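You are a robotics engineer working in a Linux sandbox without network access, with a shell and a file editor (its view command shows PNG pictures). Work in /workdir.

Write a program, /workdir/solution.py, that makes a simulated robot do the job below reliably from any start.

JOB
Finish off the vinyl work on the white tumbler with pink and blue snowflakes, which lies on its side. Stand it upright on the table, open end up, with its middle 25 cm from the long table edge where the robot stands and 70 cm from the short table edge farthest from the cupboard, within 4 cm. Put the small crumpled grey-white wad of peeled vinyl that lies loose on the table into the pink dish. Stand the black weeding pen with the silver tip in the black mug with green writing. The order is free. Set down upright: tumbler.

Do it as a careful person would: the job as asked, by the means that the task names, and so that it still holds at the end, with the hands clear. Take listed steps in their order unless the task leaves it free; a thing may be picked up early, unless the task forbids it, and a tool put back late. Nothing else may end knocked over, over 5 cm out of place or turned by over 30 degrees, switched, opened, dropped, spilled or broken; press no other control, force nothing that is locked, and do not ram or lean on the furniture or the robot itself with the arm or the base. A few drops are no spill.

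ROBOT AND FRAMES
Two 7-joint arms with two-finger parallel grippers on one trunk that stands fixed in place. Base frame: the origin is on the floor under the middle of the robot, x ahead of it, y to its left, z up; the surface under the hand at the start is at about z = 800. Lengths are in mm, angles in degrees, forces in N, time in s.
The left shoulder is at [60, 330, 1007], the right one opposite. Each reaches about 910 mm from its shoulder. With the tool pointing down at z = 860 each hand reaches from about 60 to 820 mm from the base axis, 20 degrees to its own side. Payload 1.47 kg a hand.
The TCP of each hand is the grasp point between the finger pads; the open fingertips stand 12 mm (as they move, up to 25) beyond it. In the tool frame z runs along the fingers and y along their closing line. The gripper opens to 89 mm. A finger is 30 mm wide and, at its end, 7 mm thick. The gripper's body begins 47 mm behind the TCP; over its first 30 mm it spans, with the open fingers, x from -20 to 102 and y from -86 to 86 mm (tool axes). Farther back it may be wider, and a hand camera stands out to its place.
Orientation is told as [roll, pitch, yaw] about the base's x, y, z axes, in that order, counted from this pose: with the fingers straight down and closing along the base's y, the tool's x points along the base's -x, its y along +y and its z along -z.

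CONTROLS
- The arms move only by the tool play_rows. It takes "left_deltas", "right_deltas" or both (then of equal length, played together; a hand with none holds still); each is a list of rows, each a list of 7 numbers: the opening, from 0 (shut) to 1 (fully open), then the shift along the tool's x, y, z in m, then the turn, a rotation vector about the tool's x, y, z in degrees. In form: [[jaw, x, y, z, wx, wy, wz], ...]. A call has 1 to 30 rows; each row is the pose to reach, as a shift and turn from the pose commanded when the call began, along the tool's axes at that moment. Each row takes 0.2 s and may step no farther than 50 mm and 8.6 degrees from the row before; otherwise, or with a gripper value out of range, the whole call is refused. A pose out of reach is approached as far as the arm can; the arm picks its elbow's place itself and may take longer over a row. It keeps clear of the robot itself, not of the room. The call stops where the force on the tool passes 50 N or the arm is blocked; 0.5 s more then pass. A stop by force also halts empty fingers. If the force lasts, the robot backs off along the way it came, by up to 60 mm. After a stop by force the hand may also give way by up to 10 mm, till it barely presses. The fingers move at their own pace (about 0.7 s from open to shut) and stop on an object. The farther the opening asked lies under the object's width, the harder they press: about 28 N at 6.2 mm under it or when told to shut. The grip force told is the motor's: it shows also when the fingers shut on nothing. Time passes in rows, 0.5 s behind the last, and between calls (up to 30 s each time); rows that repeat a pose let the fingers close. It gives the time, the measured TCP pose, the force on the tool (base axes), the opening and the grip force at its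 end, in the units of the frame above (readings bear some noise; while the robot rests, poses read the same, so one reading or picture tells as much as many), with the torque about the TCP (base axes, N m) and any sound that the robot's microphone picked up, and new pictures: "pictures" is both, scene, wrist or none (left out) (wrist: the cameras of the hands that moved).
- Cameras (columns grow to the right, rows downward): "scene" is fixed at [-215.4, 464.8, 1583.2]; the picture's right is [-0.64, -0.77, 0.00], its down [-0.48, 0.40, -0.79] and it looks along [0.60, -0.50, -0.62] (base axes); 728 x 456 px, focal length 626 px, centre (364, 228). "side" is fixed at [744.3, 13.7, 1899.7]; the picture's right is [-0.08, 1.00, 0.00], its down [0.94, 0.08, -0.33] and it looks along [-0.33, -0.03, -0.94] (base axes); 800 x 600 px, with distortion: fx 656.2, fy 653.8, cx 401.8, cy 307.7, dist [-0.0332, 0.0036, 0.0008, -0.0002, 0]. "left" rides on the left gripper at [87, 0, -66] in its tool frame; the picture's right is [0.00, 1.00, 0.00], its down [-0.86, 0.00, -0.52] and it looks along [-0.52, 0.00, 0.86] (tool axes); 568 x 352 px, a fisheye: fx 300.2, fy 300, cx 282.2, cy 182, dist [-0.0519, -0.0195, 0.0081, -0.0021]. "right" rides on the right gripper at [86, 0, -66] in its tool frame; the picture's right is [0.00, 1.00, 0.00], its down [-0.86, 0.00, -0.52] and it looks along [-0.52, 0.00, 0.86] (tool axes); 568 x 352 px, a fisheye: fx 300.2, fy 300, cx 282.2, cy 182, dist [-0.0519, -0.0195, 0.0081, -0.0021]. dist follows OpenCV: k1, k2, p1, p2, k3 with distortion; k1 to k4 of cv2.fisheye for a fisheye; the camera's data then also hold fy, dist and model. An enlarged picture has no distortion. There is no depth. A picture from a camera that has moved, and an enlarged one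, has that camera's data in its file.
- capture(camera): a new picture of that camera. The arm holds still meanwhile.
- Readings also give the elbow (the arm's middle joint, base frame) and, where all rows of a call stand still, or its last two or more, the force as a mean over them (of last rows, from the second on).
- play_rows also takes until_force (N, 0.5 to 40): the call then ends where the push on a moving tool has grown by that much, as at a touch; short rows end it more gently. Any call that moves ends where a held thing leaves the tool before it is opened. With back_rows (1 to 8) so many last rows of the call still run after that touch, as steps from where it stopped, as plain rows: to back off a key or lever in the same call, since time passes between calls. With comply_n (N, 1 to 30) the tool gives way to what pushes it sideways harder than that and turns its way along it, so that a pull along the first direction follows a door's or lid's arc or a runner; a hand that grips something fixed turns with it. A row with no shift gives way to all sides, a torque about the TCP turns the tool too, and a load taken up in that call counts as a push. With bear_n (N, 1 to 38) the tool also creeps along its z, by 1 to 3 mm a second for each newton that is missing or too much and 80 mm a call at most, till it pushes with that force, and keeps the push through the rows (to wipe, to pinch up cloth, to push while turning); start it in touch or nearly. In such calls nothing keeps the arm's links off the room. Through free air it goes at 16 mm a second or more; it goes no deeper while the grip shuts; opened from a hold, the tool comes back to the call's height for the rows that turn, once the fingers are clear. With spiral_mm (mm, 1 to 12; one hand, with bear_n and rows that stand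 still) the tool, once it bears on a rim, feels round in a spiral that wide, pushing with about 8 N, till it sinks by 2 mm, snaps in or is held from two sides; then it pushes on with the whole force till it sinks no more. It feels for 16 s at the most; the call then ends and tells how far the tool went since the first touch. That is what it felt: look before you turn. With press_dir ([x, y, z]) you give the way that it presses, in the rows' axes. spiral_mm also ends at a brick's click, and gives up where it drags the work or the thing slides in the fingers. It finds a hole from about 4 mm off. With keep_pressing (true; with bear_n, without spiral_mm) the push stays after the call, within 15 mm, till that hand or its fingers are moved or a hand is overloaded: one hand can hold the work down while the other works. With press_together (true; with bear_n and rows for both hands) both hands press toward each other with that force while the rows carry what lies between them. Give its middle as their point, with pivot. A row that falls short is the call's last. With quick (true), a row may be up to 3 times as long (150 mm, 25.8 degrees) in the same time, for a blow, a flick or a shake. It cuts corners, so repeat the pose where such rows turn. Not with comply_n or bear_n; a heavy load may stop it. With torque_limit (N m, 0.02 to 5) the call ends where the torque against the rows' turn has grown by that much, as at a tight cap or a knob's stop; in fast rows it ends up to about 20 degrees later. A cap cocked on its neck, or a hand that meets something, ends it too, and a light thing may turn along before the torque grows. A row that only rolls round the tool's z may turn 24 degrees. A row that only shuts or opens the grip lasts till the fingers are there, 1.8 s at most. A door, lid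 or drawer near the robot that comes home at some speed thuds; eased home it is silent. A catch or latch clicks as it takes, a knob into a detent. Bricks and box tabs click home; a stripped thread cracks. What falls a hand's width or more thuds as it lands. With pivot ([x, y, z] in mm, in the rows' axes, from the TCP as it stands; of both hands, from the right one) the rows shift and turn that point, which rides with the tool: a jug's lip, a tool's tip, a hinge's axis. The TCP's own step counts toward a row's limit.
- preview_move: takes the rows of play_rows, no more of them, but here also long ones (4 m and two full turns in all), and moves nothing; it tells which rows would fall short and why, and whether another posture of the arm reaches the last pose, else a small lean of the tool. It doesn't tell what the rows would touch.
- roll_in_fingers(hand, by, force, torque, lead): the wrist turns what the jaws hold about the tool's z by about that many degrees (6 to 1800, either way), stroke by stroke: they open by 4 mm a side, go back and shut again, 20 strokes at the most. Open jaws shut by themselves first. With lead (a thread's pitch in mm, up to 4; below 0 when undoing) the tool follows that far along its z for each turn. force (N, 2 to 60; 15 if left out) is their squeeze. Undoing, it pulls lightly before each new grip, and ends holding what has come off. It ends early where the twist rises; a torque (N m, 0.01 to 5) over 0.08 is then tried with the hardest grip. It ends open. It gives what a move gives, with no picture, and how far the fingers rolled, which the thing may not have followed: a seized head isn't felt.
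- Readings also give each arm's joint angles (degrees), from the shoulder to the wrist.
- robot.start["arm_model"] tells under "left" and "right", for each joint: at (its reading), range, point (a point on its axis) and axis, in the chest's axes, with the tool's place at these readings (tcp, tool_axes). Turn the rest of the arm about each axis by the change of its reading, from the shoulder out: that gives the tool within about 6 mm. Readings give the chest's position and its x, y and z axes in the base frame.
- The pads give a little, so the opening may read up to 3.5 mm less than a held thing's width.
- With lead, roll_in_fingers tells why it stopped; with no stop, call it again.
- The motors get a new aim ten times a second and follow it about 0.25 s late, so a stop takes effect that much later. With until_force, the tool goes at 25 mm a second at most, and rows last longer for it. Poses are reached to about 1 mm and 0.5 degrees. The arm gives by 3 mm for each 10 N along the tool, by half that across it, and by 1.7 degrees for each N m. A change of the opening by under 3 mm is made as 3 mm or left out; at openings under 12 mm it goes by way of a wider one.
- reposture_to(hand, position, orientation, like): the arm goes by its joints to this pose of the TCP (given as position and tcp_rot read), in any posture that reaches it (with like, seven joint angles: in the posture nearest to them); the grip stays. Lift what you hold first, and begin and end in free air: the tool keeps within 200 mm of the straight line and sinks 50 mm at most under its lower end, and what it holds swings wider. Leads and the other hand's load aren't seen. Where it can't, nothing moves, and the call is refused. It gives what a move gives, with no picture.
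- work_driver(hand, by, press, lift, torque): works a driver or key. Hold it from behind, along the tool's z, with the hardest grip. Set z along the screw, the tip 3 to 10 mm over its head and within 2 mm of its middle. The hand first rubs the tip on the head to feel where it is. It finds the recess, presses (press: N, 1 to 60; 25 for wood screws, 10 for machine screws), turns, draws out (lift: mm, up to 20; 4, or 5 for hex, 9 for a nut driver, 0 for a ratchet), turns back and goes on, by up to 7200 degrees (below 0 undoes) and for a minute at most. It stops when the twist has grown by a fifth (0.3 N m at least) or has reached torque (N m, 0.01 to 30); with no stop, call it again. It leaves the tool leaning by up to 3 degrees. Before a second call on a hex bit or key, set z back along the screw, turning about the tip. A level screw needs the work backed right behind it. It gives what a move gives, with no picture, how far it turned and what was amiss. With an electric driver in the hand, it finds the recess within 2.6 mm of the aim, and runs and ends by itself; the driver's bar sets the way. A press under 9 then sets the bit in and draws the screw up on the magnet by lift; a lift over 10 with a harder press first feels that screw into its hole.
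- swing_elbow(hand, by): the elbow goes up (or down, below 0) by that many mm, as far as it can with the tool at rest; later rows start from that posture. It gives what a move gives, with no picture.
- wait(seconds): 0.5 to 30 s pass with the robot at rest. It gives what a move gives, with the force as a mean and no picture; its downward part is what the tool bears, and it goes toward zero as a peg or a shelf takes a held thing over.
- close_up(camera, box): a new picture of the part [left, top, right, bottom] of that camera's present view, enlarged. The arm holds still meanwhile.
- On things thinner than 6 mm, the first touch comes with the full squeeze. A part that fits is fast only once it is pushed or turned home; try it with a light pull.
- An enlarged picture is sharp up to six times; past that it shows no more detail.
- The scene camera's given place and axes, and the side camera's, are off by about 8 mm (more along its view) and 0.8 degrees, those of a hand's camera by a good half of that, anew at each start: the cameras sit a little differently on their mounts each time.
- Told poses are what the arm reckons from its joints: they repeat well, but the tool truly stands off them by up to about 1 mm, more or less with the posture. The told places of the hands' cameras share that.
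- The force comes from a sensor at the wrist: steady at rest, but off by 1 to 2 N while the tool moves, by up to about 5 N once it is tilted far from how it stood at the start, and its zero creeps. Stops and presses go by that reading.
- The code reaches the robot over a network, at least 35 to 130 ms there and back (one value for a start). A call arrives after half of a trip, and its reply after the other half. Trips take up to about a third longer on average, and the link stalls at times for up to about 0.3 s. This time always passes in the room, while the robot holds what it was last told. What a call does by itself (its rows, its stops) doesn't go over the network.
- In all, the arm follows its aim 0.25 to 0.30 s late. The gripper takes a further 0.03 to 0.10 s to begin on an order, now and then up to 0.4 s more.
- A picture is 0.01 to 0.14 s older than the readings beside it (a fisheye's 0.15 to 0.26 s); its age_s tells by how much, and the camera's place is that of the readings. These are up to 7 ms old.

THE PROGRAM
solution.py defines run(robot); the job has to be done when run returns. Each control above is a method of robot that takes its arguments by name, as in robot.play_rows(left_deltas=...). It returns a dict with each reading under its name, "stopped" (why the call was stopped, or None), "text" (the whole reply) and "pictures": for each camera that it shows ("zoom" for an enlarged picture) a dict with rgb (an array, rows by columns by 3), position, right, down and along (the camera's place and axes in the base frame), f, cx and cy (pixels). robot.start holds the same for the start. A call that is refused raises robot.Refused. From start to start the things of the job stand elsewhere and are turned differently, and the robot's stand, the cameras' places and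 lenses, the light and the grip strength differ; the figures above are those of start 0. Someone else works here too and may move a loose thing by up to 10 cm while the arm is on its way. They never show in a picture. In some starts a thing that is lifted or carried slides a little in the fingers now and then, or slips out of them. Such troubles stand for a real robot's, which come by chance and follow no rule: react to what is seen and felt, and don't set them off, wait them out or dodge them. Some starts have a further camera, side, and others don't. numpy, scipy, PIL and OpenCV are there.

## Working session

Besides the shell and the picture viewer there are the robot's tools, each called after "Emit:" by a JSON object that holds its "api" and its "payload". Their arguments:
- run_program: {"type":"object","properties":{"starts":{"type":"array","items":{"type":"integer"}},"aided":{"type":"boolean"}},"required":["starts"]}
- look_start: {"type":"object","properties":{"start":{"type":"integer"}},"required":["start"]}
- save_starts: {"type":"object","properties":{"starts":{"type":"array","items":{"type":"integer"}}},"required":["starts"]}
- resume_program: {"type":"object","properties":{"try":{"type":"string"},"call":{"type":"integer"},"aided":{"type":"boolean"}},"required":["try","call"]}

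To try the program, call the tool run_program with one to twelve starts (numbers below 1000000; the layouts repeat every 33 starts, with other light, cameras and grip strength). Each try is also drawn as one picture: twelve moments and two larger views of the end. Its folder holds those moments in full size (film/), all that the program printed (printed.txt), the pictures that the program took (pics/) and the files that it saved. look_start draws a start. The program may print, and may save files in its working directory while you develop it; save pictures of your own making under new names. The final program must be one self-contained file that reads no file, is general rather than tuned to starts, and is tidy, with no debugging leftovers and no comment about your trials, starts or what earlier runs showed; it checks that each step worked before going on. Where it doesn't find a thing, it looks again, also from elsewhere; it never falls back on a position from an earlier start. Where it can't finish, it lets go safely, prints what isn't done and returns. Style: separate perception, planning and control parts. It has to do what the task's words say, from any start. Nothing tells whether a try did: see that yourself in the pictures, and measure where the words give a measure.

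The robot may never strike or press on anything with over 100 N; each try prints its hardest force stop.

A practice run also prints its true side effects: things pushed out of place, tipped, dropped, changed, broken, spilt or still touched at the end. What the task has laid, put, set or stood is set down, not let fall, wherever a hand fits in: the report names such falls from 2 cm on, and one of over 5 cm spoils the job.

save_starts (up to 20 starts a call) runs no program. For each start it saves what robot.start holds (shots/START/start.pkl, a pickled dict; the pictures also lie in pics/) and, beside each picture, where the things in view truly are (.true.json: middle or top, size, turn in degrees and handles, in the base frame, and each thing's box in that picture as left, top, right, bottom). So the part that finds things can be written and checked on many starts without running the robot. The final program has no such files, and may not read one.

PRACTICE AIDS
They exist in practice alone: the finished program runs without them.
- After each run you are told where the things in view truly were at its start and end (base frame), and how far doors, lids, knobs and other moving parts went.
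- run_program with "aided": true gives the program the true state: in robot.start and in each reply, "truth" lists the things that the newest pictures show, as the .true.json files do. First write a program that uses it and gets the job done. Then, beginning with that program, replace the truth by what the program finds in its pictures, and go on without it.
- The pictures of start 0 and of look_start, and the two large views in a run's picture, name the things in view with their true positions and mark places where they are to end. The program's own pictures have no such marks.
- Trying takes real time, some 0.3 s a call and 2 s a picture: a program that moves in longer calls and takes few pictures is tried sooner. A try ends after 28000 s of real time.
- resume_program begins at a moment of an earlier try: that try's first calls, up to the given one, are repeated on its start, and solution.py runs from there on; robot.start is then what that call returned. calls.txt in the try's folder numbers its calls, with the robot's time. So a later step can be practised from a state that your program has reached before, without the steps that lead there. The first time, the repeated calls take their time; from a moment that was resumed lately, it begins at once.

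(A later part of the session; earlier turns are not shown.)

Emit:
{"api": "run_program", "payload": {"starts": [330,331,335,339,342,343,348,350,353,355,357,360]}}

```text
start 330: the program ran to its end; ended at 523 s after 394 calls; force stops 0; side effects: none; picture: runs/050_start330/film.png
truly, at the start (base frame, mm): snowflake tumbler middle [638.0, 163.0, 837.0], turned -112.0 degrees; craft table top [630.0, 150.0, 800.0], turned -90.0 degrees; vinyl wad middle [478.0, 158.0, 806.0], turned -44.0 degrees; scrap dish middle [357.0, 143.0, 815.0], turned 103.0 degrees; weeding pen middle [248.0, 9.0, 807.0], turned -90.0 degrees; steel mug middle [232.0, -333.0, 844.0], turned -161.0 degrees; vinyl wad middle [353.0, 157.0, 811.0], turned 103.0 degrees; vinyl overhang middle [542.0, 201.0, 836.0], its own corners [[538.0, 202.0, 800.0], [538.0, 202.0, 800.0], [546.0, 199.0, 800.0], [546.0, 199.0, 800.0]], 39% lying open
truly, at the end (base frame, mm): snowflake tumbler middle [430.0, 299.0, 903.0], turned 41.0 degrees; craft table top [630.0, 150.0, 800.0], turned -90.0 degrees; vinyl wad middle [357.0, 127.0, 810.0], turned -23.0 degrees; scrap dish middle [357.0, 143.0, 815.0], turned 103.0 degrees; weeding pen middle [215.0, -371.0, 875.0], turned -120.0 degrees; steel mug middle [231.0, -333.0, 844.0], turned -161.0 degrees; weeding pen button middle [208.0, -381.0, 941.0], slid to -0.0 (shut 0.0, open 5.0); epoxy cup middle [485.0, 650.0, 831.0], turned -90.0 degrees; resin ball middle [502.0, 479.0, 823.0], turned -90.0 degrees; microfibre cloth middle [543.0, -608.0, 803.0], its own corners [[466.0, -533.0, 803.0], [470.0, -680.0, 805.0], [617.0, -680.0, 804.0], [613.0, -533.0, 803.0]], 100% lying open; eye bolt middle [550.0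, 484.0, 808.0], turned 100.0 degrees; short vinyl strip middle [395.0, 298.0, 872.0], its own corners [[401.0, 275.0, 817.0], [396.0, 316.0, 929.0], [399.0, 320.0, 927.0], [398.0, 280.0, 817.0]], 25% lying open; paint brush middle [545.0, -480.0, 804.0], turned -2.0 degrees; vinyl squeegee middle [490.0, -401.0, 805.0], turned -82.0 degrees; epoxy brush middle [465.0, 840.0, 804.0], turned -87.0 degrees; heat gun switch middle [639.0, 735.0, 857.0], turned to -12.0 degrees (shut -12.0, open 12.0)
truly, parts that move: weeding pen button slides from 0 (shut) to 5 (open) mm: -0 at the start, -0 to -0 on the way, -0 at the end; UV lamp key slides from 0 (shut) to 2 (open) mm: -0 at the start, -0 to -0 on the way, -0 at the end; heat gun switch turns from -12 (shut) to 12 (open) degrees: -12 at the start, -12 to -12 on the way, -12 at the end; kitchen scale tare button slides from 0 (shut) to 2 (open) mm: -0 at the start, -0 to -0 on the way, -0 at the end
Setback: the fingers did not close on the wad
Setback: the pen slipped out of the fingers
Setback: the fingers did not close on the pen
Setback: the tumbler slipped out of the fingers
Done: put the wad of vinyl into the pink dish
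Done: stand the weeding pen in the black mug
Done: stand the tumbler upright at its place

start 331: the program ran to its end; ended at 384 s after 256 calls; force stops 0; side effects: none; picture: runs/050_start331/film.png
truly, at the start (base frame, mm): snowflake tumbler middle [638.0, 63.0, 837.0], turned -112.0 degrees; craft table top [630.0, 50.0, 800.0], turned -90.0 degrees; vinyl wad middle [471.0, 98.0, 806.0], turned 177.0 degrees; scrap dish middle [428.0, -118.0, 815.0], turned 55.0 degrees; weeding pen middle [248.0, -91.0, 807.0], turned -90.0 degrees; steel mug middle [250.0, -459.0, 844.0], turned -43.0 degrees; vinyl overhang middle [542.0, 101.0, 836.0], its own corners [[537.0, 102.0, 800.0], [538.0, 102.0, 800.0], [546.0, 99.0, 800.0], [546.0, 99.0, 800.0]], 39% lying open; vinyl wad middle [436.0, -106.0, 811.0], turned 55.0 degrees
truly, at the end (base frame, mm): snowflake tumbler middle [430.0, 201.0, 903.0], turned -16.0 degrees; craft table top [630.0, 50.0, 800.0], turned -90.0 degrees; vinyl wad middle [421.0, -126.0, 810.0], turned 123.0 degrees; scrap dish middle [428.0, -118.0, 815.0], turned 55.0 degrees; weeding pen middle [254.0, -477.0, 875.0], turned -167.0 degrees; steel mug middle [249.0, -461.0, 844.0], turned -44.0 degrees; weeding pen button middle [251.0, -491.0, 941.0], slid to -0.0 (shut 0.0, open 5.0); epoxy cup middle [485.0, 550.0, 831.0], turned -90.0 degrees; vinyl squeegee middle [490.0, -501.0, 805.0], turned -82.0 degrees; epoxy brush middle [465.0, 740.0, 804.0], turned -87.0 degrees; paint brush middle [545.0, -580.0, 804.0], turned -2.0 degrees; microfibre cloth middle [543.0, -708.0, 803.0], its own corners [[466.0, -633.0, 803.0], [470.0, -780.0, 805.0], [617.0, -780.0, 804.0], [613.0, -633.0, 803.0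]], 100% lying open; heat gun switch middle [639.0, 635.0, 857.0], turned to -12.0 degrees (shut -12.0, open 12.0); resin ball middle [502.0, 379.0, 823.0], turned -90.0 degrees; heat gun middle [613.0, 635.0, 827.0], turned -90.0 degrees; eye bolt middle [550.0, 384.0, 808.0], turned 100.0 degrees
truly, parts that move: heat gun switch turns from -12 (shut) to 12 (open) degrees: -12 at the start, -12 to -12 on the way, -12 at the end; weeding pen button slides from 0 (shut) to 5 (open) mm: -0 at the start, -0 to -0 on the way, -0 at the end; UV lamp tray slides from 0 (shut) to 85 (open) mm: 0 at the start, 0 to 0 on the way, 0 at the end
Setback: the fingers did not close on the wad
Done: put the wad of vinyl into the pink dish
Done: stand the weeding pen in the black mug
Done: stand the tumbler upright at its place

start 335: the program ran to its end; ended at 494 s after 380 calls; force stops 1, the hardest at 50 N; side effects: none; picture: runs/050_start335/film.png
truly, at the start (base frame, mm): snowflake tumbler middle [638.0, 113.0, 837.0], turned -112.0 degrees; craft table top [630.0, 100.0, 800.0], turned -90.0 degrees; vinyl wad middle [320.0, 2.0, 806.0], turned -48.0 degrees; scrap dish middle [574.0, -67.0, 815.0], turned -46.0 degrees; weeding pen middle [248.0, -41.0, 807.0], turned -90.0 degrees; steel mug middle [321.0, -244.0, 844.0], turned 69.0 degrees; weeding pen button middle [315.0, -40.0, 806.0], slid to -0.0 (shut 0.0, open 5.0); vinyl overhang middle [542.0, 151.0, 836.0], its own corners [[537.0, 152.0, 800.0], [538.0, 152.0, 800.0], [546.0, 149.0, 800.0], [546.0, 149.0, 800.0]], 39% lying open; vinyl wad middle [585.0, -77.0, 811.0], turned -46.0 degrees; tumbler cradle middle [545.0, -320.0, 821.0], turned -90.0 degrees; short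 vinyl strip middle [619.0, 148.0, 814.0], its own corners [[572.0, 179.0, 834.0], [666.0, 114.0, 802.0], [663.0, 110.0, 800.0], [569.0, 179.0, 829.0]], 100% lying open
truly, at the end (base frame, mm): snowflake tumbler middle [428.0, 251.0, 903.0], turned -11.0 degrees; craft table top [630.0, 100.0, 800.0], turned -90.0 degrees; vinyl wad middle [560.0, -62.0, 810.0], turned 58.0 degrees; scrap dish middle [574.0, -67.0, 815.0], turned -46.0 degrees; weeding pen middle [317.0, -269.0, 876.0], turned -119.0 degrees; steel mug middle [321.0, -246.0, 844.0], turned 70.0 degrees; epoxy cup middle [485.0, 600.0, 831.0], turned -90.0 degrees; weeding pen button middle [323.0, -277.0, 942.0], slid to -0.0 (shut 0.0, open 5.0); resin ball middle [502.0, 429.0, 823.0], turned -90.0 degrees; paint brush middle [545.0, -530.0, 804.0], turned -2.0 degrees; microfibre cloth middle [543.0, -658.0, 803.0], its own corners [[466.0, -583.0, 803.0], [470.0, -730.0, 805.0], [617.0, -730.0, 804.0], [613.0, -583.0, 803.0]], 100% lying open; vinyl squeegee middle [490.0, -451.0, 805.0], turned -82.0 degrees; epoxy brush middle [465.0, 790.0, 804.0], turned -87.0 degrees; heat gun switch middle [639.0, 685.0, 857.0], turned to -12.0 degrees (shut -12.0, open 12.0); eye bolt middle [550.0, 434.0, 808.0], turned 100.0 degrees; short vinyl strip middle [406.0, 278.0, 871.0], its own corners [[392.0, 260.0, 816.0], [422.0, 288.0, 928.0], [426.0, 288.0, 927.0], [394.0, 265.0, 814.0]], 26% lying open
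truly, parts that move: weeding pen button slides from 0 (shut) to 5 (open) mm: -0 at the start, -0 to -0 on the way, -0 at the end; UV lamp key slides from 0 (shut) to 2 (open) mm: -0 at the start, -0 to -0 on the way, -0 at the end; heat gun switch turns from -12 (shut) to 12 (open) degrees: -12 at the start, -12 to -12 on the way, -12 at the end; kitchen scale tare button slides from 0 (shut) to 2 (open) mm: -0 at the start, -0 to -0 on the way, -0 at the end
Setback: the wad began to roll between the fingers
Setback: the wad slipped out of the fingers
Setback: the fingers did not close on the wad
Setback: the tumbler slipped out of the fingers
Done: put the wad of vinyl into the pink dish
Done: stand the weeding pen in the black mug
Done: stand the tumbler upright at its place

start 339: the program ran to its end; ended at 347 s after 230 calls; force stops 0; side effects: none; picture: runs/050_start339/film.png
truly, at the start (base frame, mm): snowflake tumbler middle [688.0, 113.0, 837.0], turned -112.0 degrees; craft table top [680.0, 100.0, 800.0], turned -90.0 degrees; vinyl wad middle [485.0, 121.0, 806.0], turned -121.0 degrees; scrap dish middle [591.0, -178.0, 815.0], turned -168.0 degrees; weeding pen middle [298.0, -41.0, 807.0], turned -90.0 degrees; steel mug middle [420.0, -358.0, 844.0], turned -70.0 degrees; vinyl overhang middle [592.0, 151.0, 836.0], its own corners [[587.0, 152.0, 800.0], [588.0, 152.0, 800.0], [596.0, 149.0, 800.0], [596.0, 149.0, 800.0]], 39% lying open; vinyl wad middle [577.0, -181.0, 811.0], turned -168.0 degrees
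truly, at the end (base frame, mm): snowflake tumbler middle [481.0, 248.0, 903.0], turned -15.0 degrees; craft table top [680.0, 100.0, 800.0], turned -90.0 degrees; vinyl wad middle [606.0, -178.0, 810.0], turned 134.0 degrees; scrap dish middle [591.0, -178.0, 815.0], turned -168.0 degrees; weeding pen middle [462.0, -367.0, 876.0], turned -82.0 degrees; steel mug middle [421.0, -358.0, 844.0], turned -71.0 degrees; weeding pen button middle [474.0, -373.0, 941.0], slid to -0.0 (shut 0.0, open 5.0); epoxy cup middle [535.0, 600.0, 831.0], turned -90.0 degrees; resin ball middle [552.0, 429.0, 823.0], turned -90.0 degrees; vinyl squeegee middle [540.0, -451.0, 805.0], turned -82.0 degrees; epoxy brush middle [515.0, 790.0, 804.0], turned -87.0 degrees; paint brush middle [595.0, -530.0, 804.0], turned -2.0 degrees; microfibre cloth middle [593.0, -658.0, 803.0], its own corners [[516.0, -583.0, 803.0], [520.0, -730.0, 805.0], [667.0, -730.0, 804.0], [663.0, -583.0, 803.0]], 100% lying open; eye bolt middle [600.0, 434.0, 808.0], turned 100.0 degrees
truly, parts that move: heat gun switch turns from -12 (shut) to 12 (open) degrees: -12 at the start, -12 to -12 on the way, -12 at the end; weeding pen button slides from 0 (shut) to 5 (open) mm: -0 at the start, -0 to -0 on the way, -0 at the end; kitchen scale tare button slides from 0 (shut) to 2 (open) mm: -0 at the start, -0 to -0 on the way, -0 at the end; UV lamp key slides from 0 (shut) to 2 (open) mm: -0 at the start, -0 to -0 on the way, -0 at the end
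Done: put the wad of vinyl into the pink dish
Done: stand the weeding pen in the black mug
Done: stand the tumbler upright at its place

start 342: the program ran to its end; ended at 704 s after 590 calls; force stops 0; side effects: none; picture: runs/050_start342/film.png
truly, at the start (base frame, mm): snowflake tumbler middle [638.0, 113.0, 837.0], turned -112.0 degrees; craft table top [630.0, 100.0, 800.0], turned -90.0 degrees; vinyl wad middle [399.0, 61.0, 806.0], turned 115.0 degrees; scrap dish middle [508.0, -186.0, 815.0], turned 9.0 degrees; weeding pen middle [248.0, -41.0, 807.0], turned -90.0 degrees; steel mug middle [323.0, -192.0, 844.0], turned 1.0 degrees; vinyl overhang middle [542.0, 151.0, 836.0], its own corners [[537.0, 152.0, 800.0], [538.0, 152.0, 800.0], [546.0, 149.0, 800.0], [546.0, 149.0, 800.0]], 39% lying open; weeding pen button middle [315.0, -40.0, 806.0], slid to -0.0 (shut 0.0, open 5.0); vinyl wad middle [523.0, -184.0, 811.0], turned 9.0 degrees; tumbler cradle middle [545.0, -320.0, 821.0], turned -90.0 degrees; short vinyl strip middle [619.0, 148.0, 814.0], its own corners [[572.0, 179.0, 834.0], [666.0, 114.0, 802.0], [663.0, 110.0, 800.0], [569.0, 179.0, 829.0]], 100% lying open; resin ball middle [502.0, 429.0, 823.0], turned -90.0 degrees
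truly, at the end (base frame, mm): snowflake tumbler middle [431.0, 249.0, 903.0], turned 0.0 degrees; craft table top [630.0, 100.0, 800.0], turned -90.0 degrees; vinyl wad middle [490.0, -188.0, 810.0], turned 94.0 degrees; scrap dish middle [508.0, -186.0, 815.0], turned 9.0 degrees; weeding pen middle [313.0, -105.0, 805.0], turned 102.0 degrees; steel mug middle [323.0, -192.0, 844.0], turned 1.0 degrees; epoxy cup middle [485.0, 600.0, 831.0], turned -90.0 degrees; resin ball middle [502.0, 429.0, 823.0], turned -90.0 degrees; paint brush middle [545.0, -530.0, 804.0], turned -2.0 degrees; microfibre cloth middle [543.0, -658.0, 803.0], its own corners [[466.0, -583.0, 803.0], [470.0, -730.0, 805.0], [617.0, -730.0, 804.0], [613.0, -583.0, 803.0]], 100% lying open; vinyl squeegee middle [490.0, -451.0, 805.0], turned -82.0 degrees; eye bolt middle [550.0, 434.0, 808.0], turned 100.0 degrees; heat gun middle [613.0, 685.0, 827.0], turned -90.0 degrees; long vinyl strip middle [455.0, 276.0, 876.0], its own corners [[468.0, 262.0, 925.0], [441.0, 285.0, 814.0], [436.0, 286.0, 816.0], [467.0, 268.0, 926.0]], 31% lying open
truly, parts that move: weeding pen button slides from 0 (shut) to 5 (open) mm: -0 at the start, -0 to -0 on the way, -0 at the end; UV lamp key slides from 0 (shut) to 2 (open) mm: -0 at the start, -0 to -0 on the way, -0 at the end; heat gun switch turns from -12 (shut) to 12 (open) degrees: -12 at the start, -12 to -12 on the way, -12 at the end; kitchen scale tare button slides from 0 (shut) to 2 (open) mm: -0 at the start, -0 to -0 on the way, -0 at the end
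Setback: the fingers did not close on the pen
Setback: the pen was not found
Setback: no hand can take the pen where it is
Setback: no hand can take the pen where it is
Setback: no hand can take the pen where it is
Setback: no hand can take the pen where it is
Setback: no hand can take the pen where it is
Setback: no hand can take the pen where it is
Setback: no hand can take the pen where it is
Setback: no hand can take the pen where it is
Setback: no hand can take the pen where it is
Setback: no hand can take the pen where it is
Done: put the wad of vinyl into the pink dish
NOT done: stand the weeding pen in the black mug
Done: stand the tumbler upright at its place

start 343: the program ran to its end; ended at 322 s after 220 calls; force stops 0; side effects: none; picture: runs/050_start343/film.png
truly, at the start (base frame, mm): snowflake tumbler middle [638.0, 163.0, 837.0], turned -111.0 degrees; craft table top [630.0, 150.0, 800.0], turned -90.0 degrees; vinyl wad middle [250.0, -51.0, 806.0], turned 91.0 degrees; scrap dish middle [396.0, -12.0, 815.0], turned 72.0 degrees; weeding pen middle [248.0, 9.0, 807.0], turned -90.0 degrees; steel mug middle [244.0, -178.0, 844.0], turned 6.0 degrees; vinyl wad middle [400.0, 2.0, 811.0], turned 72.0 degrees; weeding pen button middle [315.0, 10.0, 806.0], slid to -0.0 (shut 0.0, open 5.0); tumbler cradle middle [545.0, -270.0, 821.0], turned -90.0 degrees; vinyl overhang middle [542.0, 201.0, 836.0], its own corners [[537.0, 202.0, 800.0], [537.0, 202.0, 800.0], [546.0, 199.0, 800.0], [546.0, 199.0, 800.0]], 39% lying open; blank tumbler middle [695.0, -275.0, 902.0], turned -90.0 degrees; vinyl squeegee middle [490.0, -401.0, 805.0], turned -82.0 degrees
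truly, at the end (base frame, mm): snowflake tumbler middle [430.0, 298.0, 903.0], turned 17.0 degrees; craft table top [630.0, 150.0, 800.0], turned -90.0 degrees; vinyl wad middle [388.0, -25.0, 810.0], turned 113.0 degrees; scrap dish middle [396.0, -12.0, 815.0], turned 72.0 degrees; weeding pen middle [264.0, -181.0, 876.0], turned -106.0 degrees; steel mug middle [244.0, -178.0, 844.0], turned 6.0 degrees; epoxy cup middle [485.0, 650.0, 831.0], turned -90.0 degrees; resin ball middle [502.0, 479.0, 823.0], turned -90.0 degrees; microfibre cloth middle [543.0, -607.0, 803.0], its own corners [[466.0, -533.0, 803.0], [470.0, -680.0, 805.0], [617.0, -680.0, 804.0], [613.0, -533.0, 803.0]], 100% lying open; eye bolt middle [550.0, 484.0, 808.0], turned 100.0 degrees; paint brush middle [545.0, -480.0, 804.0], turned -2.0 degrees; vinyl squeegee middle [490.0, -401.0, 805.0], turned -82.0 degrees; epoxy brush middle [465.0, 840.0, 804.0], turned -87.0 degrees; heat gun switch middle [639.0, 735.0, 857.0], turned to -12.0 degrees (shut -12.0, open 12.0); resin ball middle [620.0, 473.0, 826.0], turned -90.0 degrees; heat gun middle [613.0, 735.0, 827.0], turned -90.0 degrees
truly, parts that move: weeding pen button slides from 0 (shut) to 5 (open) mm: -0 at the start, -0 to -0 on the way, -0 at the end; UV lamp key slides from 0 (shut) to 2 (open) mm: -0 at the start, -0 to -0 on the way, -0 at the end; heat gun switch turns from -12 (shut) to 12 (open) degrees: -12 at the start, -12 to -12 on the way, -12 at the end; kitchen scale tare button slides from 0 (shut) to 2 (open) mm: -0 at the start, -0 to -0 on the way, -0 at the end
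Done: put the wad of vinyl into the pink dish
Done: stand the weeding pen in the black mug
Done: stand the tumbler upright at its place

start 348: the program ran to its end; ended at 304 s after 204 calls; force stops 0; side effects: none; picture: runs/050_start348/film.png
truly, at the start (base frame, mm): snowflake tumbler middle [638.0, 113.0, 837.0], turned -112.0 degrees; craft table top [630.0, 100.0, 800.0], turned -90.0 degrees; vinyl wad middle [492.0, -61.0, 806.0], turned -145.0 degrees; scrap dish middle [424.0, -178.0, 815.0], turned -60.0 degrees; weeding pen middle [248.0, -41.0, 807.0], turned -90.0 degrees; steel mug middle [241.0, -259.0, 844.0], turned -114.0 degrees; epoxy cup middle [485.0, 600.0, 831.0], turned -90.0 degrees; heat gun switch middle [639.0, 685.0, 857.0], turned to -12.0 degrees (shut -12.0, open 12.0); vinyl wad middle [432.0, -191.0, 811.0], turned -60.0 degrees; heat gun middle [613.0, 685.0, 827.0], turned -90.0 degrees; epoxy brush middle [465.0, 790.0, 804.0], turned -87.0 degrees; weeding pen button middle [315.0, -40.0, 806.0], slid to -0.0 (shut 0.0, open 5.0); resin ball middle [502.0, 429.0, 823.0], turned -90.0 degrees; eye bolt middle [550.0, 434.0, 808.0], turned 100.0 degrees; tumbler cradle middle [545.0, -320.0, 821.0], turned -90.0 degrees; tool tray middle [609.0, 454.0, 804.0], turned -77.0 degrees
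truly, at the end (base frame, mm): snowflake tumbler middle [430.0, 250.0, 903.0], turned 3.0 degrees; craft table top [630.0, 100.0, 800.0], turned -90.0 degrees; vinyl wad middle [417.0, -165.0, 810.0], turned 149.0 degrees; scrap dish middle [424.0, -178.0, 815.0], turned -60.0 degrees; weeding pen middle [263.0, -298.0, 876.0], turned -135.0 degrees; steel mug middle [242.0, -263.0, 844.0], turned -115.0 degrees; epoxy cup middle [485.0, 600.0, 831.0], turned -90.0 degrees; weeding pen button middle [267.0, -311.0, 941.0], slid to -0.0 (shut 0.0, open 5.0); resin ball middle [502.0, 429.0, 823.0], turned -90.0 degrees; paint brush middle [545.0, -530.0, 804.0], turned -2.0 degrees; microfibre cloth middle [543.0, -658.0, 803.0], its own corners [[466.0, -583.0, 803.0], [470.0, -730.0, 805.0], [617.0, -730.0, 804.0], [613.0, -583.0, 803.0]], 100% lying open; vinyl squeegee middle [490.0, -451.0, 805.0], turned -82.0 degrees; epoxy brush middle [465.0, 790.0, 804.0], turned -87.0 degrees; heat gun switch middle [639.0, 685.0, 857.0], turned to -12.0 degrees (shut -12.0, open 12.0); eye bolt middle [550.0, 434.0, 808.0], turned 100.0 degrees; heat gun middle [613.0, 685.0, 827.0], turned -90.0 degrees
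truly, parts that move: heat gun switch turns from -12 (shut) to 12 (open) degrees: -12 at the start, -12 to -12 on the way, -12 at the end; weeding pen button slides from 0 (shut) to 5 (open) mm: -0 at the start, -0 to -0 on the way, -0 at the end; UV lamp key slides from 0 (shut) to 2 (open) mm: -0 at the start, -0 to -0 on the way, -0 at the end; kitchen scale tare button slides from 0 (shut) to 2 (open) mm: -0 at the start, -0 to -0 on the way, -0 at the end
Done: put the wad of vinyl into the pink dish
Done: stand the weeding pen in the black mug
Done: stand the tumbler upright at its place

start 350: the program ran to its end; ended at 398 s after 285 calls; force stops 0; side effects: none; picture: runs/050_start350/film.png
truly, at the start (base frame, mm): snowflake tumbler middle [638.0, 113.0, 837.0], turned -112.0 degrees; craft table top [630.0, 100.0, 800.0], turned -90.0 degrees; vinyl wad middle [371.0, 15.0, 806.0], turned -48.0 degrees; scrap dish middle [550.0, -74.0, 815.0], turned 49.0 degrees; weeding pen middle [248.0, -41.0, 807.0], turned -90.0 degrees; steel mug middle [293.0, -222.0, 844.0], turned -41.0 degrees; weeding pen button middle [315.0, -40.0, 806.0], slid to -0.0 (shut 0.0, open 5.0); vinyl overhang middle [542.0, 151.0, 836.0], its own corners [[537.0, 152.0, 800.0], [538.0, 152.0, 800.0], [546.0, 149.0, 800.0], [546.0, 149.0, 800.0]], 39% lying open; tumbler cradle middle [545.0, -320.0, 821.0], turned -90.0 degrees; vinyl wad middle [560.0, -63.0, 811.0], turned 49.0 degrees
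truly, at the end (base frame, mm): snowflake tumbler middle [430.0, 249.0, 903.0], turned 11.0 degrees; craft table top [630.0, 100.0, 800.0], turned -90.0 degrees; vinyl wad middle [542.0, -91.0, 810.0], turned -17.0 degrees; scrap dish middle [550.0, -74.0, 815.0], turned 49.0 degrees; weeding pen middle [275.0, -222.0, 875.0], turned 150.0 degrees; steel mug middle [291.0, -222.0, 844.0], turned -41.0 degrees; epoxy cup middle [485.0, 600.0, 831.0], turned -90.0 degrees; resin ball middle [502.0, 429.0, 823.0], turned -90.0 degrees; paint brush middle [545.0, -530.0, 804.0], turned -2.0 degrees; microfibre cloth middle [543.0, -658.0, 803.0], its own corners [[466.0, -583.0, 803.0], [470.0, -730.0, 805.0], [617.0, -730.0, 804.0], [613.0, -583.0, 803.0]], 100% lying open; vinyl squeegee middle [490.0, -451.0, 805.0], turned -82.0 degrees; epoxy brush middle [465.0, 790.0, 804.0], turned -87.0 degrees; heat gun switch middle [639.0, 685.0, 857.0], turned to -12.0 degrees (shut -12.0, open 12.0); eye bolt middle [550.0, 434.0, 808.0], turned 100.0 degrees; weeding pen button middle [264.0, -230.0, 941.0], slid to -0.0 (shut 0.0, open 5.0); heat gun middle [613.0, 685.0, 827.0], turned -90.0 degrees
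truly, parts that move: weeding pen button slides from 0 (shut) to 5 (open) mm: -0 at the start, -0 to -0 on the way, -0 at the end; UV lamp key slides from 0 (shut) to 2 (open) mm: -0 at the start, -0 to -0 on the way, -0 at the end; heat gun switch turns from -12 (shut) to 12 (open) degrees: -12 at the start, -12 to -12 on the way, -12 at the end; kitchen scale tare button slides from 0 (shut) to 2 (open) mm: -0 at the start, -0 to -0 on the way, -0 at the end
Done: put the wad of vinyl into the pink dish
Done: stand the weeding pen in the black mug
Done: stand the tumbler upright at its place

start 353: the program ran to its end; ended at 431 s after 313 calls; force stops 0; side effects: none; picture: runs/050_start353/film.png
truly, at the start (base frame, mm): snowflake tumbler middle [638.0, 163.0, 837.0], turned -112.0 degrees; craft table top [630.0, 150.0, 800.0], turned -90.0 degrees; vinyl wad middle [498.0, 139.0, 806.0], turned -122.0 degrees; scrap dish middle [504.0, -113.0, 815.0], turned 23.0 degrees; weeding pen middle [248.0, 9.0, 807.0], turned -90.0 degrees; steel mug middle [259.0, -162.0, 844.0], turned 143.0 degrees; vinyl wad middle [517.0, -107.0, 811.0], turned 23.0 degrees; tumbler cradle middle [545.0, -270.0, 821.0], turned -90.0 degrees; vinyl overhang middle [542.0, 201.0, 836.0], its own corners [[538.0, 202.0, 800.0], [538.0, 202.0, 800.0], [546.0, 199.0, 800.0], [546.0, 199.0, 800.0]], 39% lying open; blank tumbler middle [695.0, -275.0, 902.0], turned -90.0 degrees; long vinyl strip middle [603.0, 149.0, 812.0], its own corners [[644.0, 120.0, 826.0], [550.0, 185.0, 802.0], [554.0, 189.0, 801.0], [645.0, 121.0, 821.0]], 100% lying open; vinyl squeegee middle [490.0, -401.0, 805.0], turned -82.0 degrees
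truly, at the end (base frame, mm): snowflake tumbler middle [429.0, 297.0, 903.0], turned -4.0 degrees; craft table top [630.0, 150.0, 800.0], turned -90.0 degrees; vinyl wad middle [491.0, -118.0, 807.0], turned 52.0 degrees; scrap dish middle [504.0, -113.0, 815.0], turned 23.0 degrees; weeding pen middle [269.0, -195.0, 876.0], turned -106.0 degrees; steel mug middle [259.0, -162.0, 844.0], turned 143.0 degrees; epoxy cup middle [485.0, 650.0, 831.0], turned -90.0 degrees; resin ball middle [502.0, 479.0, 823.0], turned -90.0 degrees; microfibre cloth middle [543.0, -608.0, 803.0], its own corners [[466.0, -533.0, 803.0], [470.0, -680.0, 805.0], [617.0, -680.0, 804.0], [613.0, -533.0, 803.0]], 100% lying open; long vinyl strip middle [455.0, 323.0, 875.0], its own corners [[466.0, 309.0, 925.0], [441.0, 332.0, 813.0], [437.0, 334.0, 815.0], [464.0, 311.0, 920.0]], 30% lying open; eye bolt middle [550.0, 484.0, 808.0], turned 100.0 degrees; paint brush middle [545.0, -480.0, 804.0], turned -2.0 degrees; vinyl squeegee middle [490.0, -401.0, 805.0], turned -82.0 degrees; epoxy brush middle [465.0, 840.0, 804.0], turned -87.0 degrees; heat gun switch middle [639.0, 735.0, 857.0], turned to -12.0 degrees (shut -12.0, open 12.0); resin ball middle [620.0, 473.0, 826.0], turned -90.0 degrees
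truly, parts that move: weeding pen button slides from 0 (shut) to 5 (open) mm: -0 at the start, -0 to -0 on the way, -0 at the end; UV lamp key slides from 0 (shut) to 2 (open) mm: -0 at the start, -0 to -0 on the way, -0 at the end; heat gun switch turns from -12 (shut) to 12 (open) degrees: -12 at the start, -12 to -12 on the way, -12 at the end; kitchen scale tare button slides from 0 (shut) to 2 (open) mm: -0 at the start, -0 to -0 on the way, -0 at the end; UV lamp tray slides from 0 (shut) to 85 (open) mm: 0 at the start, 0 to 0 on the way, 0 at the end
Setback: the wad slipped out of the fingers
Setback: the tumbler slipped out of the fingers
Done: put the wad of vinyl into the pink dish
Done: stand the weeding pen in the black mug
Done: stand the tumbler upright at its place

start 355: the program ran to its end; ended at 473 s after 360 calls; force stops 0; side effects: none; picture: runs/050_start355/film.png
truly, at the start (base frame, mm): snowflake tumbler middle [688.0, 163.0, 837.0], turned -111.0 degrees; craft table top [680.0, 150.0, 800.0], turned -90.0 degrees; vinyl wad middle [414.0, 91.0, 806.0], turned 38.0 degrees; scrap dish middle [525.0, -121.0, 815.0], turned -130.0 degrees; weeding pen middle [298.0, 9.0, 807.0], turned -90.0 degrees; steel mug middle [346.0, -229.0, 844.0], turned -2.0 degrees; vinyl wad middle [516.0, -133.0, 811.0], turned -130.0 degrees; vinyl overhang middle [592.0, 201.0, 836.0], its own corners [[587.0, 202.0, 800.0], [587.0, 202.0, 800.0], [596.0, 199.0, 800.0], [596.0, 199.0, 800.0]], 39% lying open; tumbler cradle middle [595.0, -270.0, 821.0], turned -90.0 degrees
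truly, at the end (base frame, mm): snowflake tumbler middle [479.0, 302.0, 903.0], turned 35.0 degrees; craft table top [680.0, 150.0, 800.0], turned -90.0 degrees; vinyl wad middle [528.0, -110.0, 810.0], turned 100.0 degrees; scrap dish middle [525.0, -121.0, 815.0], turned -130.0 degrees; weeding pen middle [377.0, -222.0, 875.0], turned 22.0 degrees; steel mug middle [347.0, -229.0, 844.0], turned -3.0 degrees; epoxy cup middle [535.0, 650.0, 831.0], turned -90.0 degrees; resin ball middle [552.0, 479.0, 823.0], turned -90.0 degrees; microfibre cloth middle [593.0, -607.0, 803.0], its own corners [[516.0, -533.0, 803.0], [520.0, -680.0, 805.0], [667.0, -680.0, 804.0], [663.0, -533.0, 803.0]], 100% lying open; weeding pen button middle [388.0, -223.0, 941.0], slid to -0.0 (shut 0.0, open 5.0); eye bolt middle [600.0, 484.0, 808.0], turned 100.0 degrees; paint brush middle [595.0, -480.0, 804.0], turned -2.0 degrees; vinyl squeegee middle [540.0, -401.0, 805.0], turned -82.0 degrees; epoxy brush middle [515.0, 840.0, 804.0], turned -87.0 degrees
truly, parts that move: weeding pen button slides from 0 (shut) to 5 (open) mm: -0 at the start, -0 to -0 on the way, -0 at the end; UV lamp key slides from 0 (shut) to 2 (open) mm: -0 at the start, -0 to -0 on the way, -0 at the end; heat gun switch turns from -12 (shut) to 12 (open) degrees: -12 at the start, -12 to -12 on the way, -12 at the end; kitchen scale tare button slides from 0 (shut) to 2 (open) mm: -0 at the start, -0 to -0 on the way, -0 at the end
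Setback: the pen slipped out of the fingers
Setback: the tumbler slipped out of the fingers
Setback: the tumbler slipped out of the fingers
Done: put the wad of vinyl into the pink dish
Done: stand the weeding pen in the black mug
Done: stand the tumbler upright at its place

start 357: the program ran to its end; ended at 358 s after 252 calls; force stops 0; side effects: none; picture: runs/050_start357/film.png
truly, at the start (base frame, mm): snowflake tumbler middle [688.0, 163.0, 837.0], turned -112.0 degrees; craft table top [680.0, 150.0, 800.0], turned -90.0 degrees; vinyl wad middle [296.0, -60.0, 806.0], turned -163.0 degrees; scrap dish middle [425.0, 115.0, 815.0], turned -67.0 degrees; weeding pen middle [298.0, 9.0, 807.0], turned -90.0 degrees; steel mug middle [422.0, -236.0, 844.0], turned -59.0 degrees; vinyl wad middle [431.0, 101.0, 811.0], turned -67.0 degrees; tumbler cradle middle [595.0, -270.0, 821.0], turned -90.0 degrees; vinyl overhang middle [592.0, 201.0, 836.0], its own corners [[588.0, 202.0, 800.0], [588.0, 202.0, 800.0], [596.0, 199.0, 800.0], [596.0, 199.0, 800.0]], 39% lying open
truly, at the end (base frame, mm): snowflake tumbler middle [482.0, 300.0, 903.0], turned -16.0 degrees; craft table top [680.0, 150.0, 800.0], turned -90.0 degrees; vinyl wad middle [414.0, 127.0, 810.0], turned -152.0 degrees; scrap dish middle [425.0, 115.0, 815.0], turned -67.0 degrees; weeding pen middle [457.0, -248.0, 876.0], turned -98.0 degrees; steel mug middle [423.0, -236.0, 844.0], turned -59.0 degrees; epoxy cup middle [535.0, 650.0, 831.0], turned -90.0 degrees; resin ball middle [552.0, 479.0, 823.0], turned -90.0 degrees; weeding pen button middle [467.0, -257.0, 941.0], slid to -0.0 (shut 0.0, open 5.0); microfibre cloth middle [593.0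, -608.0, 803.0], its own corners [[516.0, -533.0, 803.0], [520.0, -680.0, 805.0], [667.0, -680.0, 804.0], [663.0, -533.0, 803.0]], 100% lying open; eye bolt middle [600.0, 484.0, 808.0], turned 100.0 degrees; paint brush middle [595.0, -480.0, 804.0], turned -2.0 degrees; vinyl squeegee middle [540.0, -401.0, 805.0], turned -82.0 degrees; epoxy brush middle [515.0, 840.0, 804.0], turned -87.0 degrees
truly, parts that move: weeding pen button slides from 0 (shut) to 5 (open) mm: -0 at the start, -0 to -0 on the way, -0 at the end; UV lamp key slides from 0 (shut) to 2 (open) mm: -0 at the start, -0 to -0 on the way, -0 at the end; heat gun switch turns from -12 (shut) to 12 (open) degrees: -12 at the start, -12 to -12 on the way, -12 at the end; kitchen scale tare button slides from 0 (shut) to 2 (open) mm: -0 at the start, -0 to -0 on the way, -0 at the end
Setback: the fingers did not close on the pen
Done: put the wad of vinyl into the pink dish
Done: stand the weeding pen in the black mug
Done: stand the tumbler upright at its place

start 360: the program ran to its end; ended at 319 s after 228 calls; force stops 0; side effects: none; picture: runs/050_start360/film.png
truly, at the start (base frame, mm): snowflake tumbler middle [638.0, 13.0, 837.0], turned -112.0 degrees; craft table top [630.0, 0.0, 800.0], turned -90.0 degrees; vinyl wad middle [335.0, 35.0, 806.0], turned 157.0 degrees; scrap dish middle [400.0, -99.0, 815.0], turned 34.0 degrees; weeding pen middle [248.0, -141.0, 807.0], turned -90.0 degrees; steel mug middle [382.0, -265.0, 844.0], turned -71.0 degrees; vinyl overhang middle [542.0, 51.0, 836.0], its own corners [[537.0, 52.0, 800.0], [538.0, 52.0, 800.0], [546.0, 49.0, 800.0], [546.0, 49.0, 800.0]], 39% lying open; weeding pen button middle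 [315.0, -140.0, 806.0], slid to -0.0 (shut 0.0, open 5.0); vinyl wad middle [412.0, -91.0, 811.0], turned 34.0 degrees; resin ball middle [502.0, 329.0, 823.0], turned -90.0 degrees; eye bolt middle [550.0, 334.0, 808.0], turned 100.0 degrees; resin ball middle [620.0, 323.0, 826.0], turned -90.0 degrees
truly, at the end (base frame, mm): snowflake tumbler middle [431.0, 151.0, 903.0], turned -94.0 degrees; craft table top [630.0, 0.0, 800.0], turned -90.0 degrees; vinyl wad middle [388.0, -107.0, 810.0], turned 63.0 degrees; scrap dish middle [400.0, -99.0, 815.0], turned 34.0 degrees; weeding pen middle [424.0, -273.0, 876.0], turned -89.0 degrees; steel mug middle [382.0, -265.0, 844.0], turned -71.0 degrees; epoxy cup middle [485.0, 500.0, 831.0], turned -90.0 degrees; epoxy brush middle [465.0, 690.0, 804.0], turned -87.0 degrees; vinyl squeegee middle [490.0, -551.0, 805.0], turned -82.0 degrees; weeding pen button middle [436.0, -279.0, 941.0], slid to -0.0 (shut 0.0, open 5.0); paint brush middle [545.0, -630.0, 804.0], turned -2.0 degrees; heat gun switch middle [639.0, 585.0, 857.0], turned to -12.0 degrees (shut -12.0, open 12.0); heat gun middle [613.0, 585.0, 827.0], turned -90.0 degrees; tumbler cradle middle [545.0, -420.0, 821.0], turned -90.0 degrees; microfibre cloth middle [543.0, -758.0, 803.0], its own corners [[466.0, -683.0, 803.0], [470.0, -830.0, 805.0], [616.0, -830.0, 804.0], [613.0, -683.0, 803.0]], 100% lying open; size label middle [695.0, -462.0, 950.0], turned 0.0 degrees
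truly, parts that move: weeding pen button slides from 0 (shut) to 5 (open) mm: -0 at the start, -0 to -0 on the way, -0 at the end; heat gun switch turns from -12 (shut) to 12 (open) degrees: -12 at the start, -12 to -12 on the way, -12 at the end; turner arbor turns from 0 (shut) to 360 (open) degrees: 0 at the start, 0 to 0 on the way, 0 at the end; UV lamp key slides from 0 (shut) to 2 (open) mm: -0 at the start, -0 to -0 on the way, -0 at the end
Done: put the wad of vinyl into the pink dish
Done: stand the weeding pen in the black mug
Done: stand the tumbler upright at its place
```

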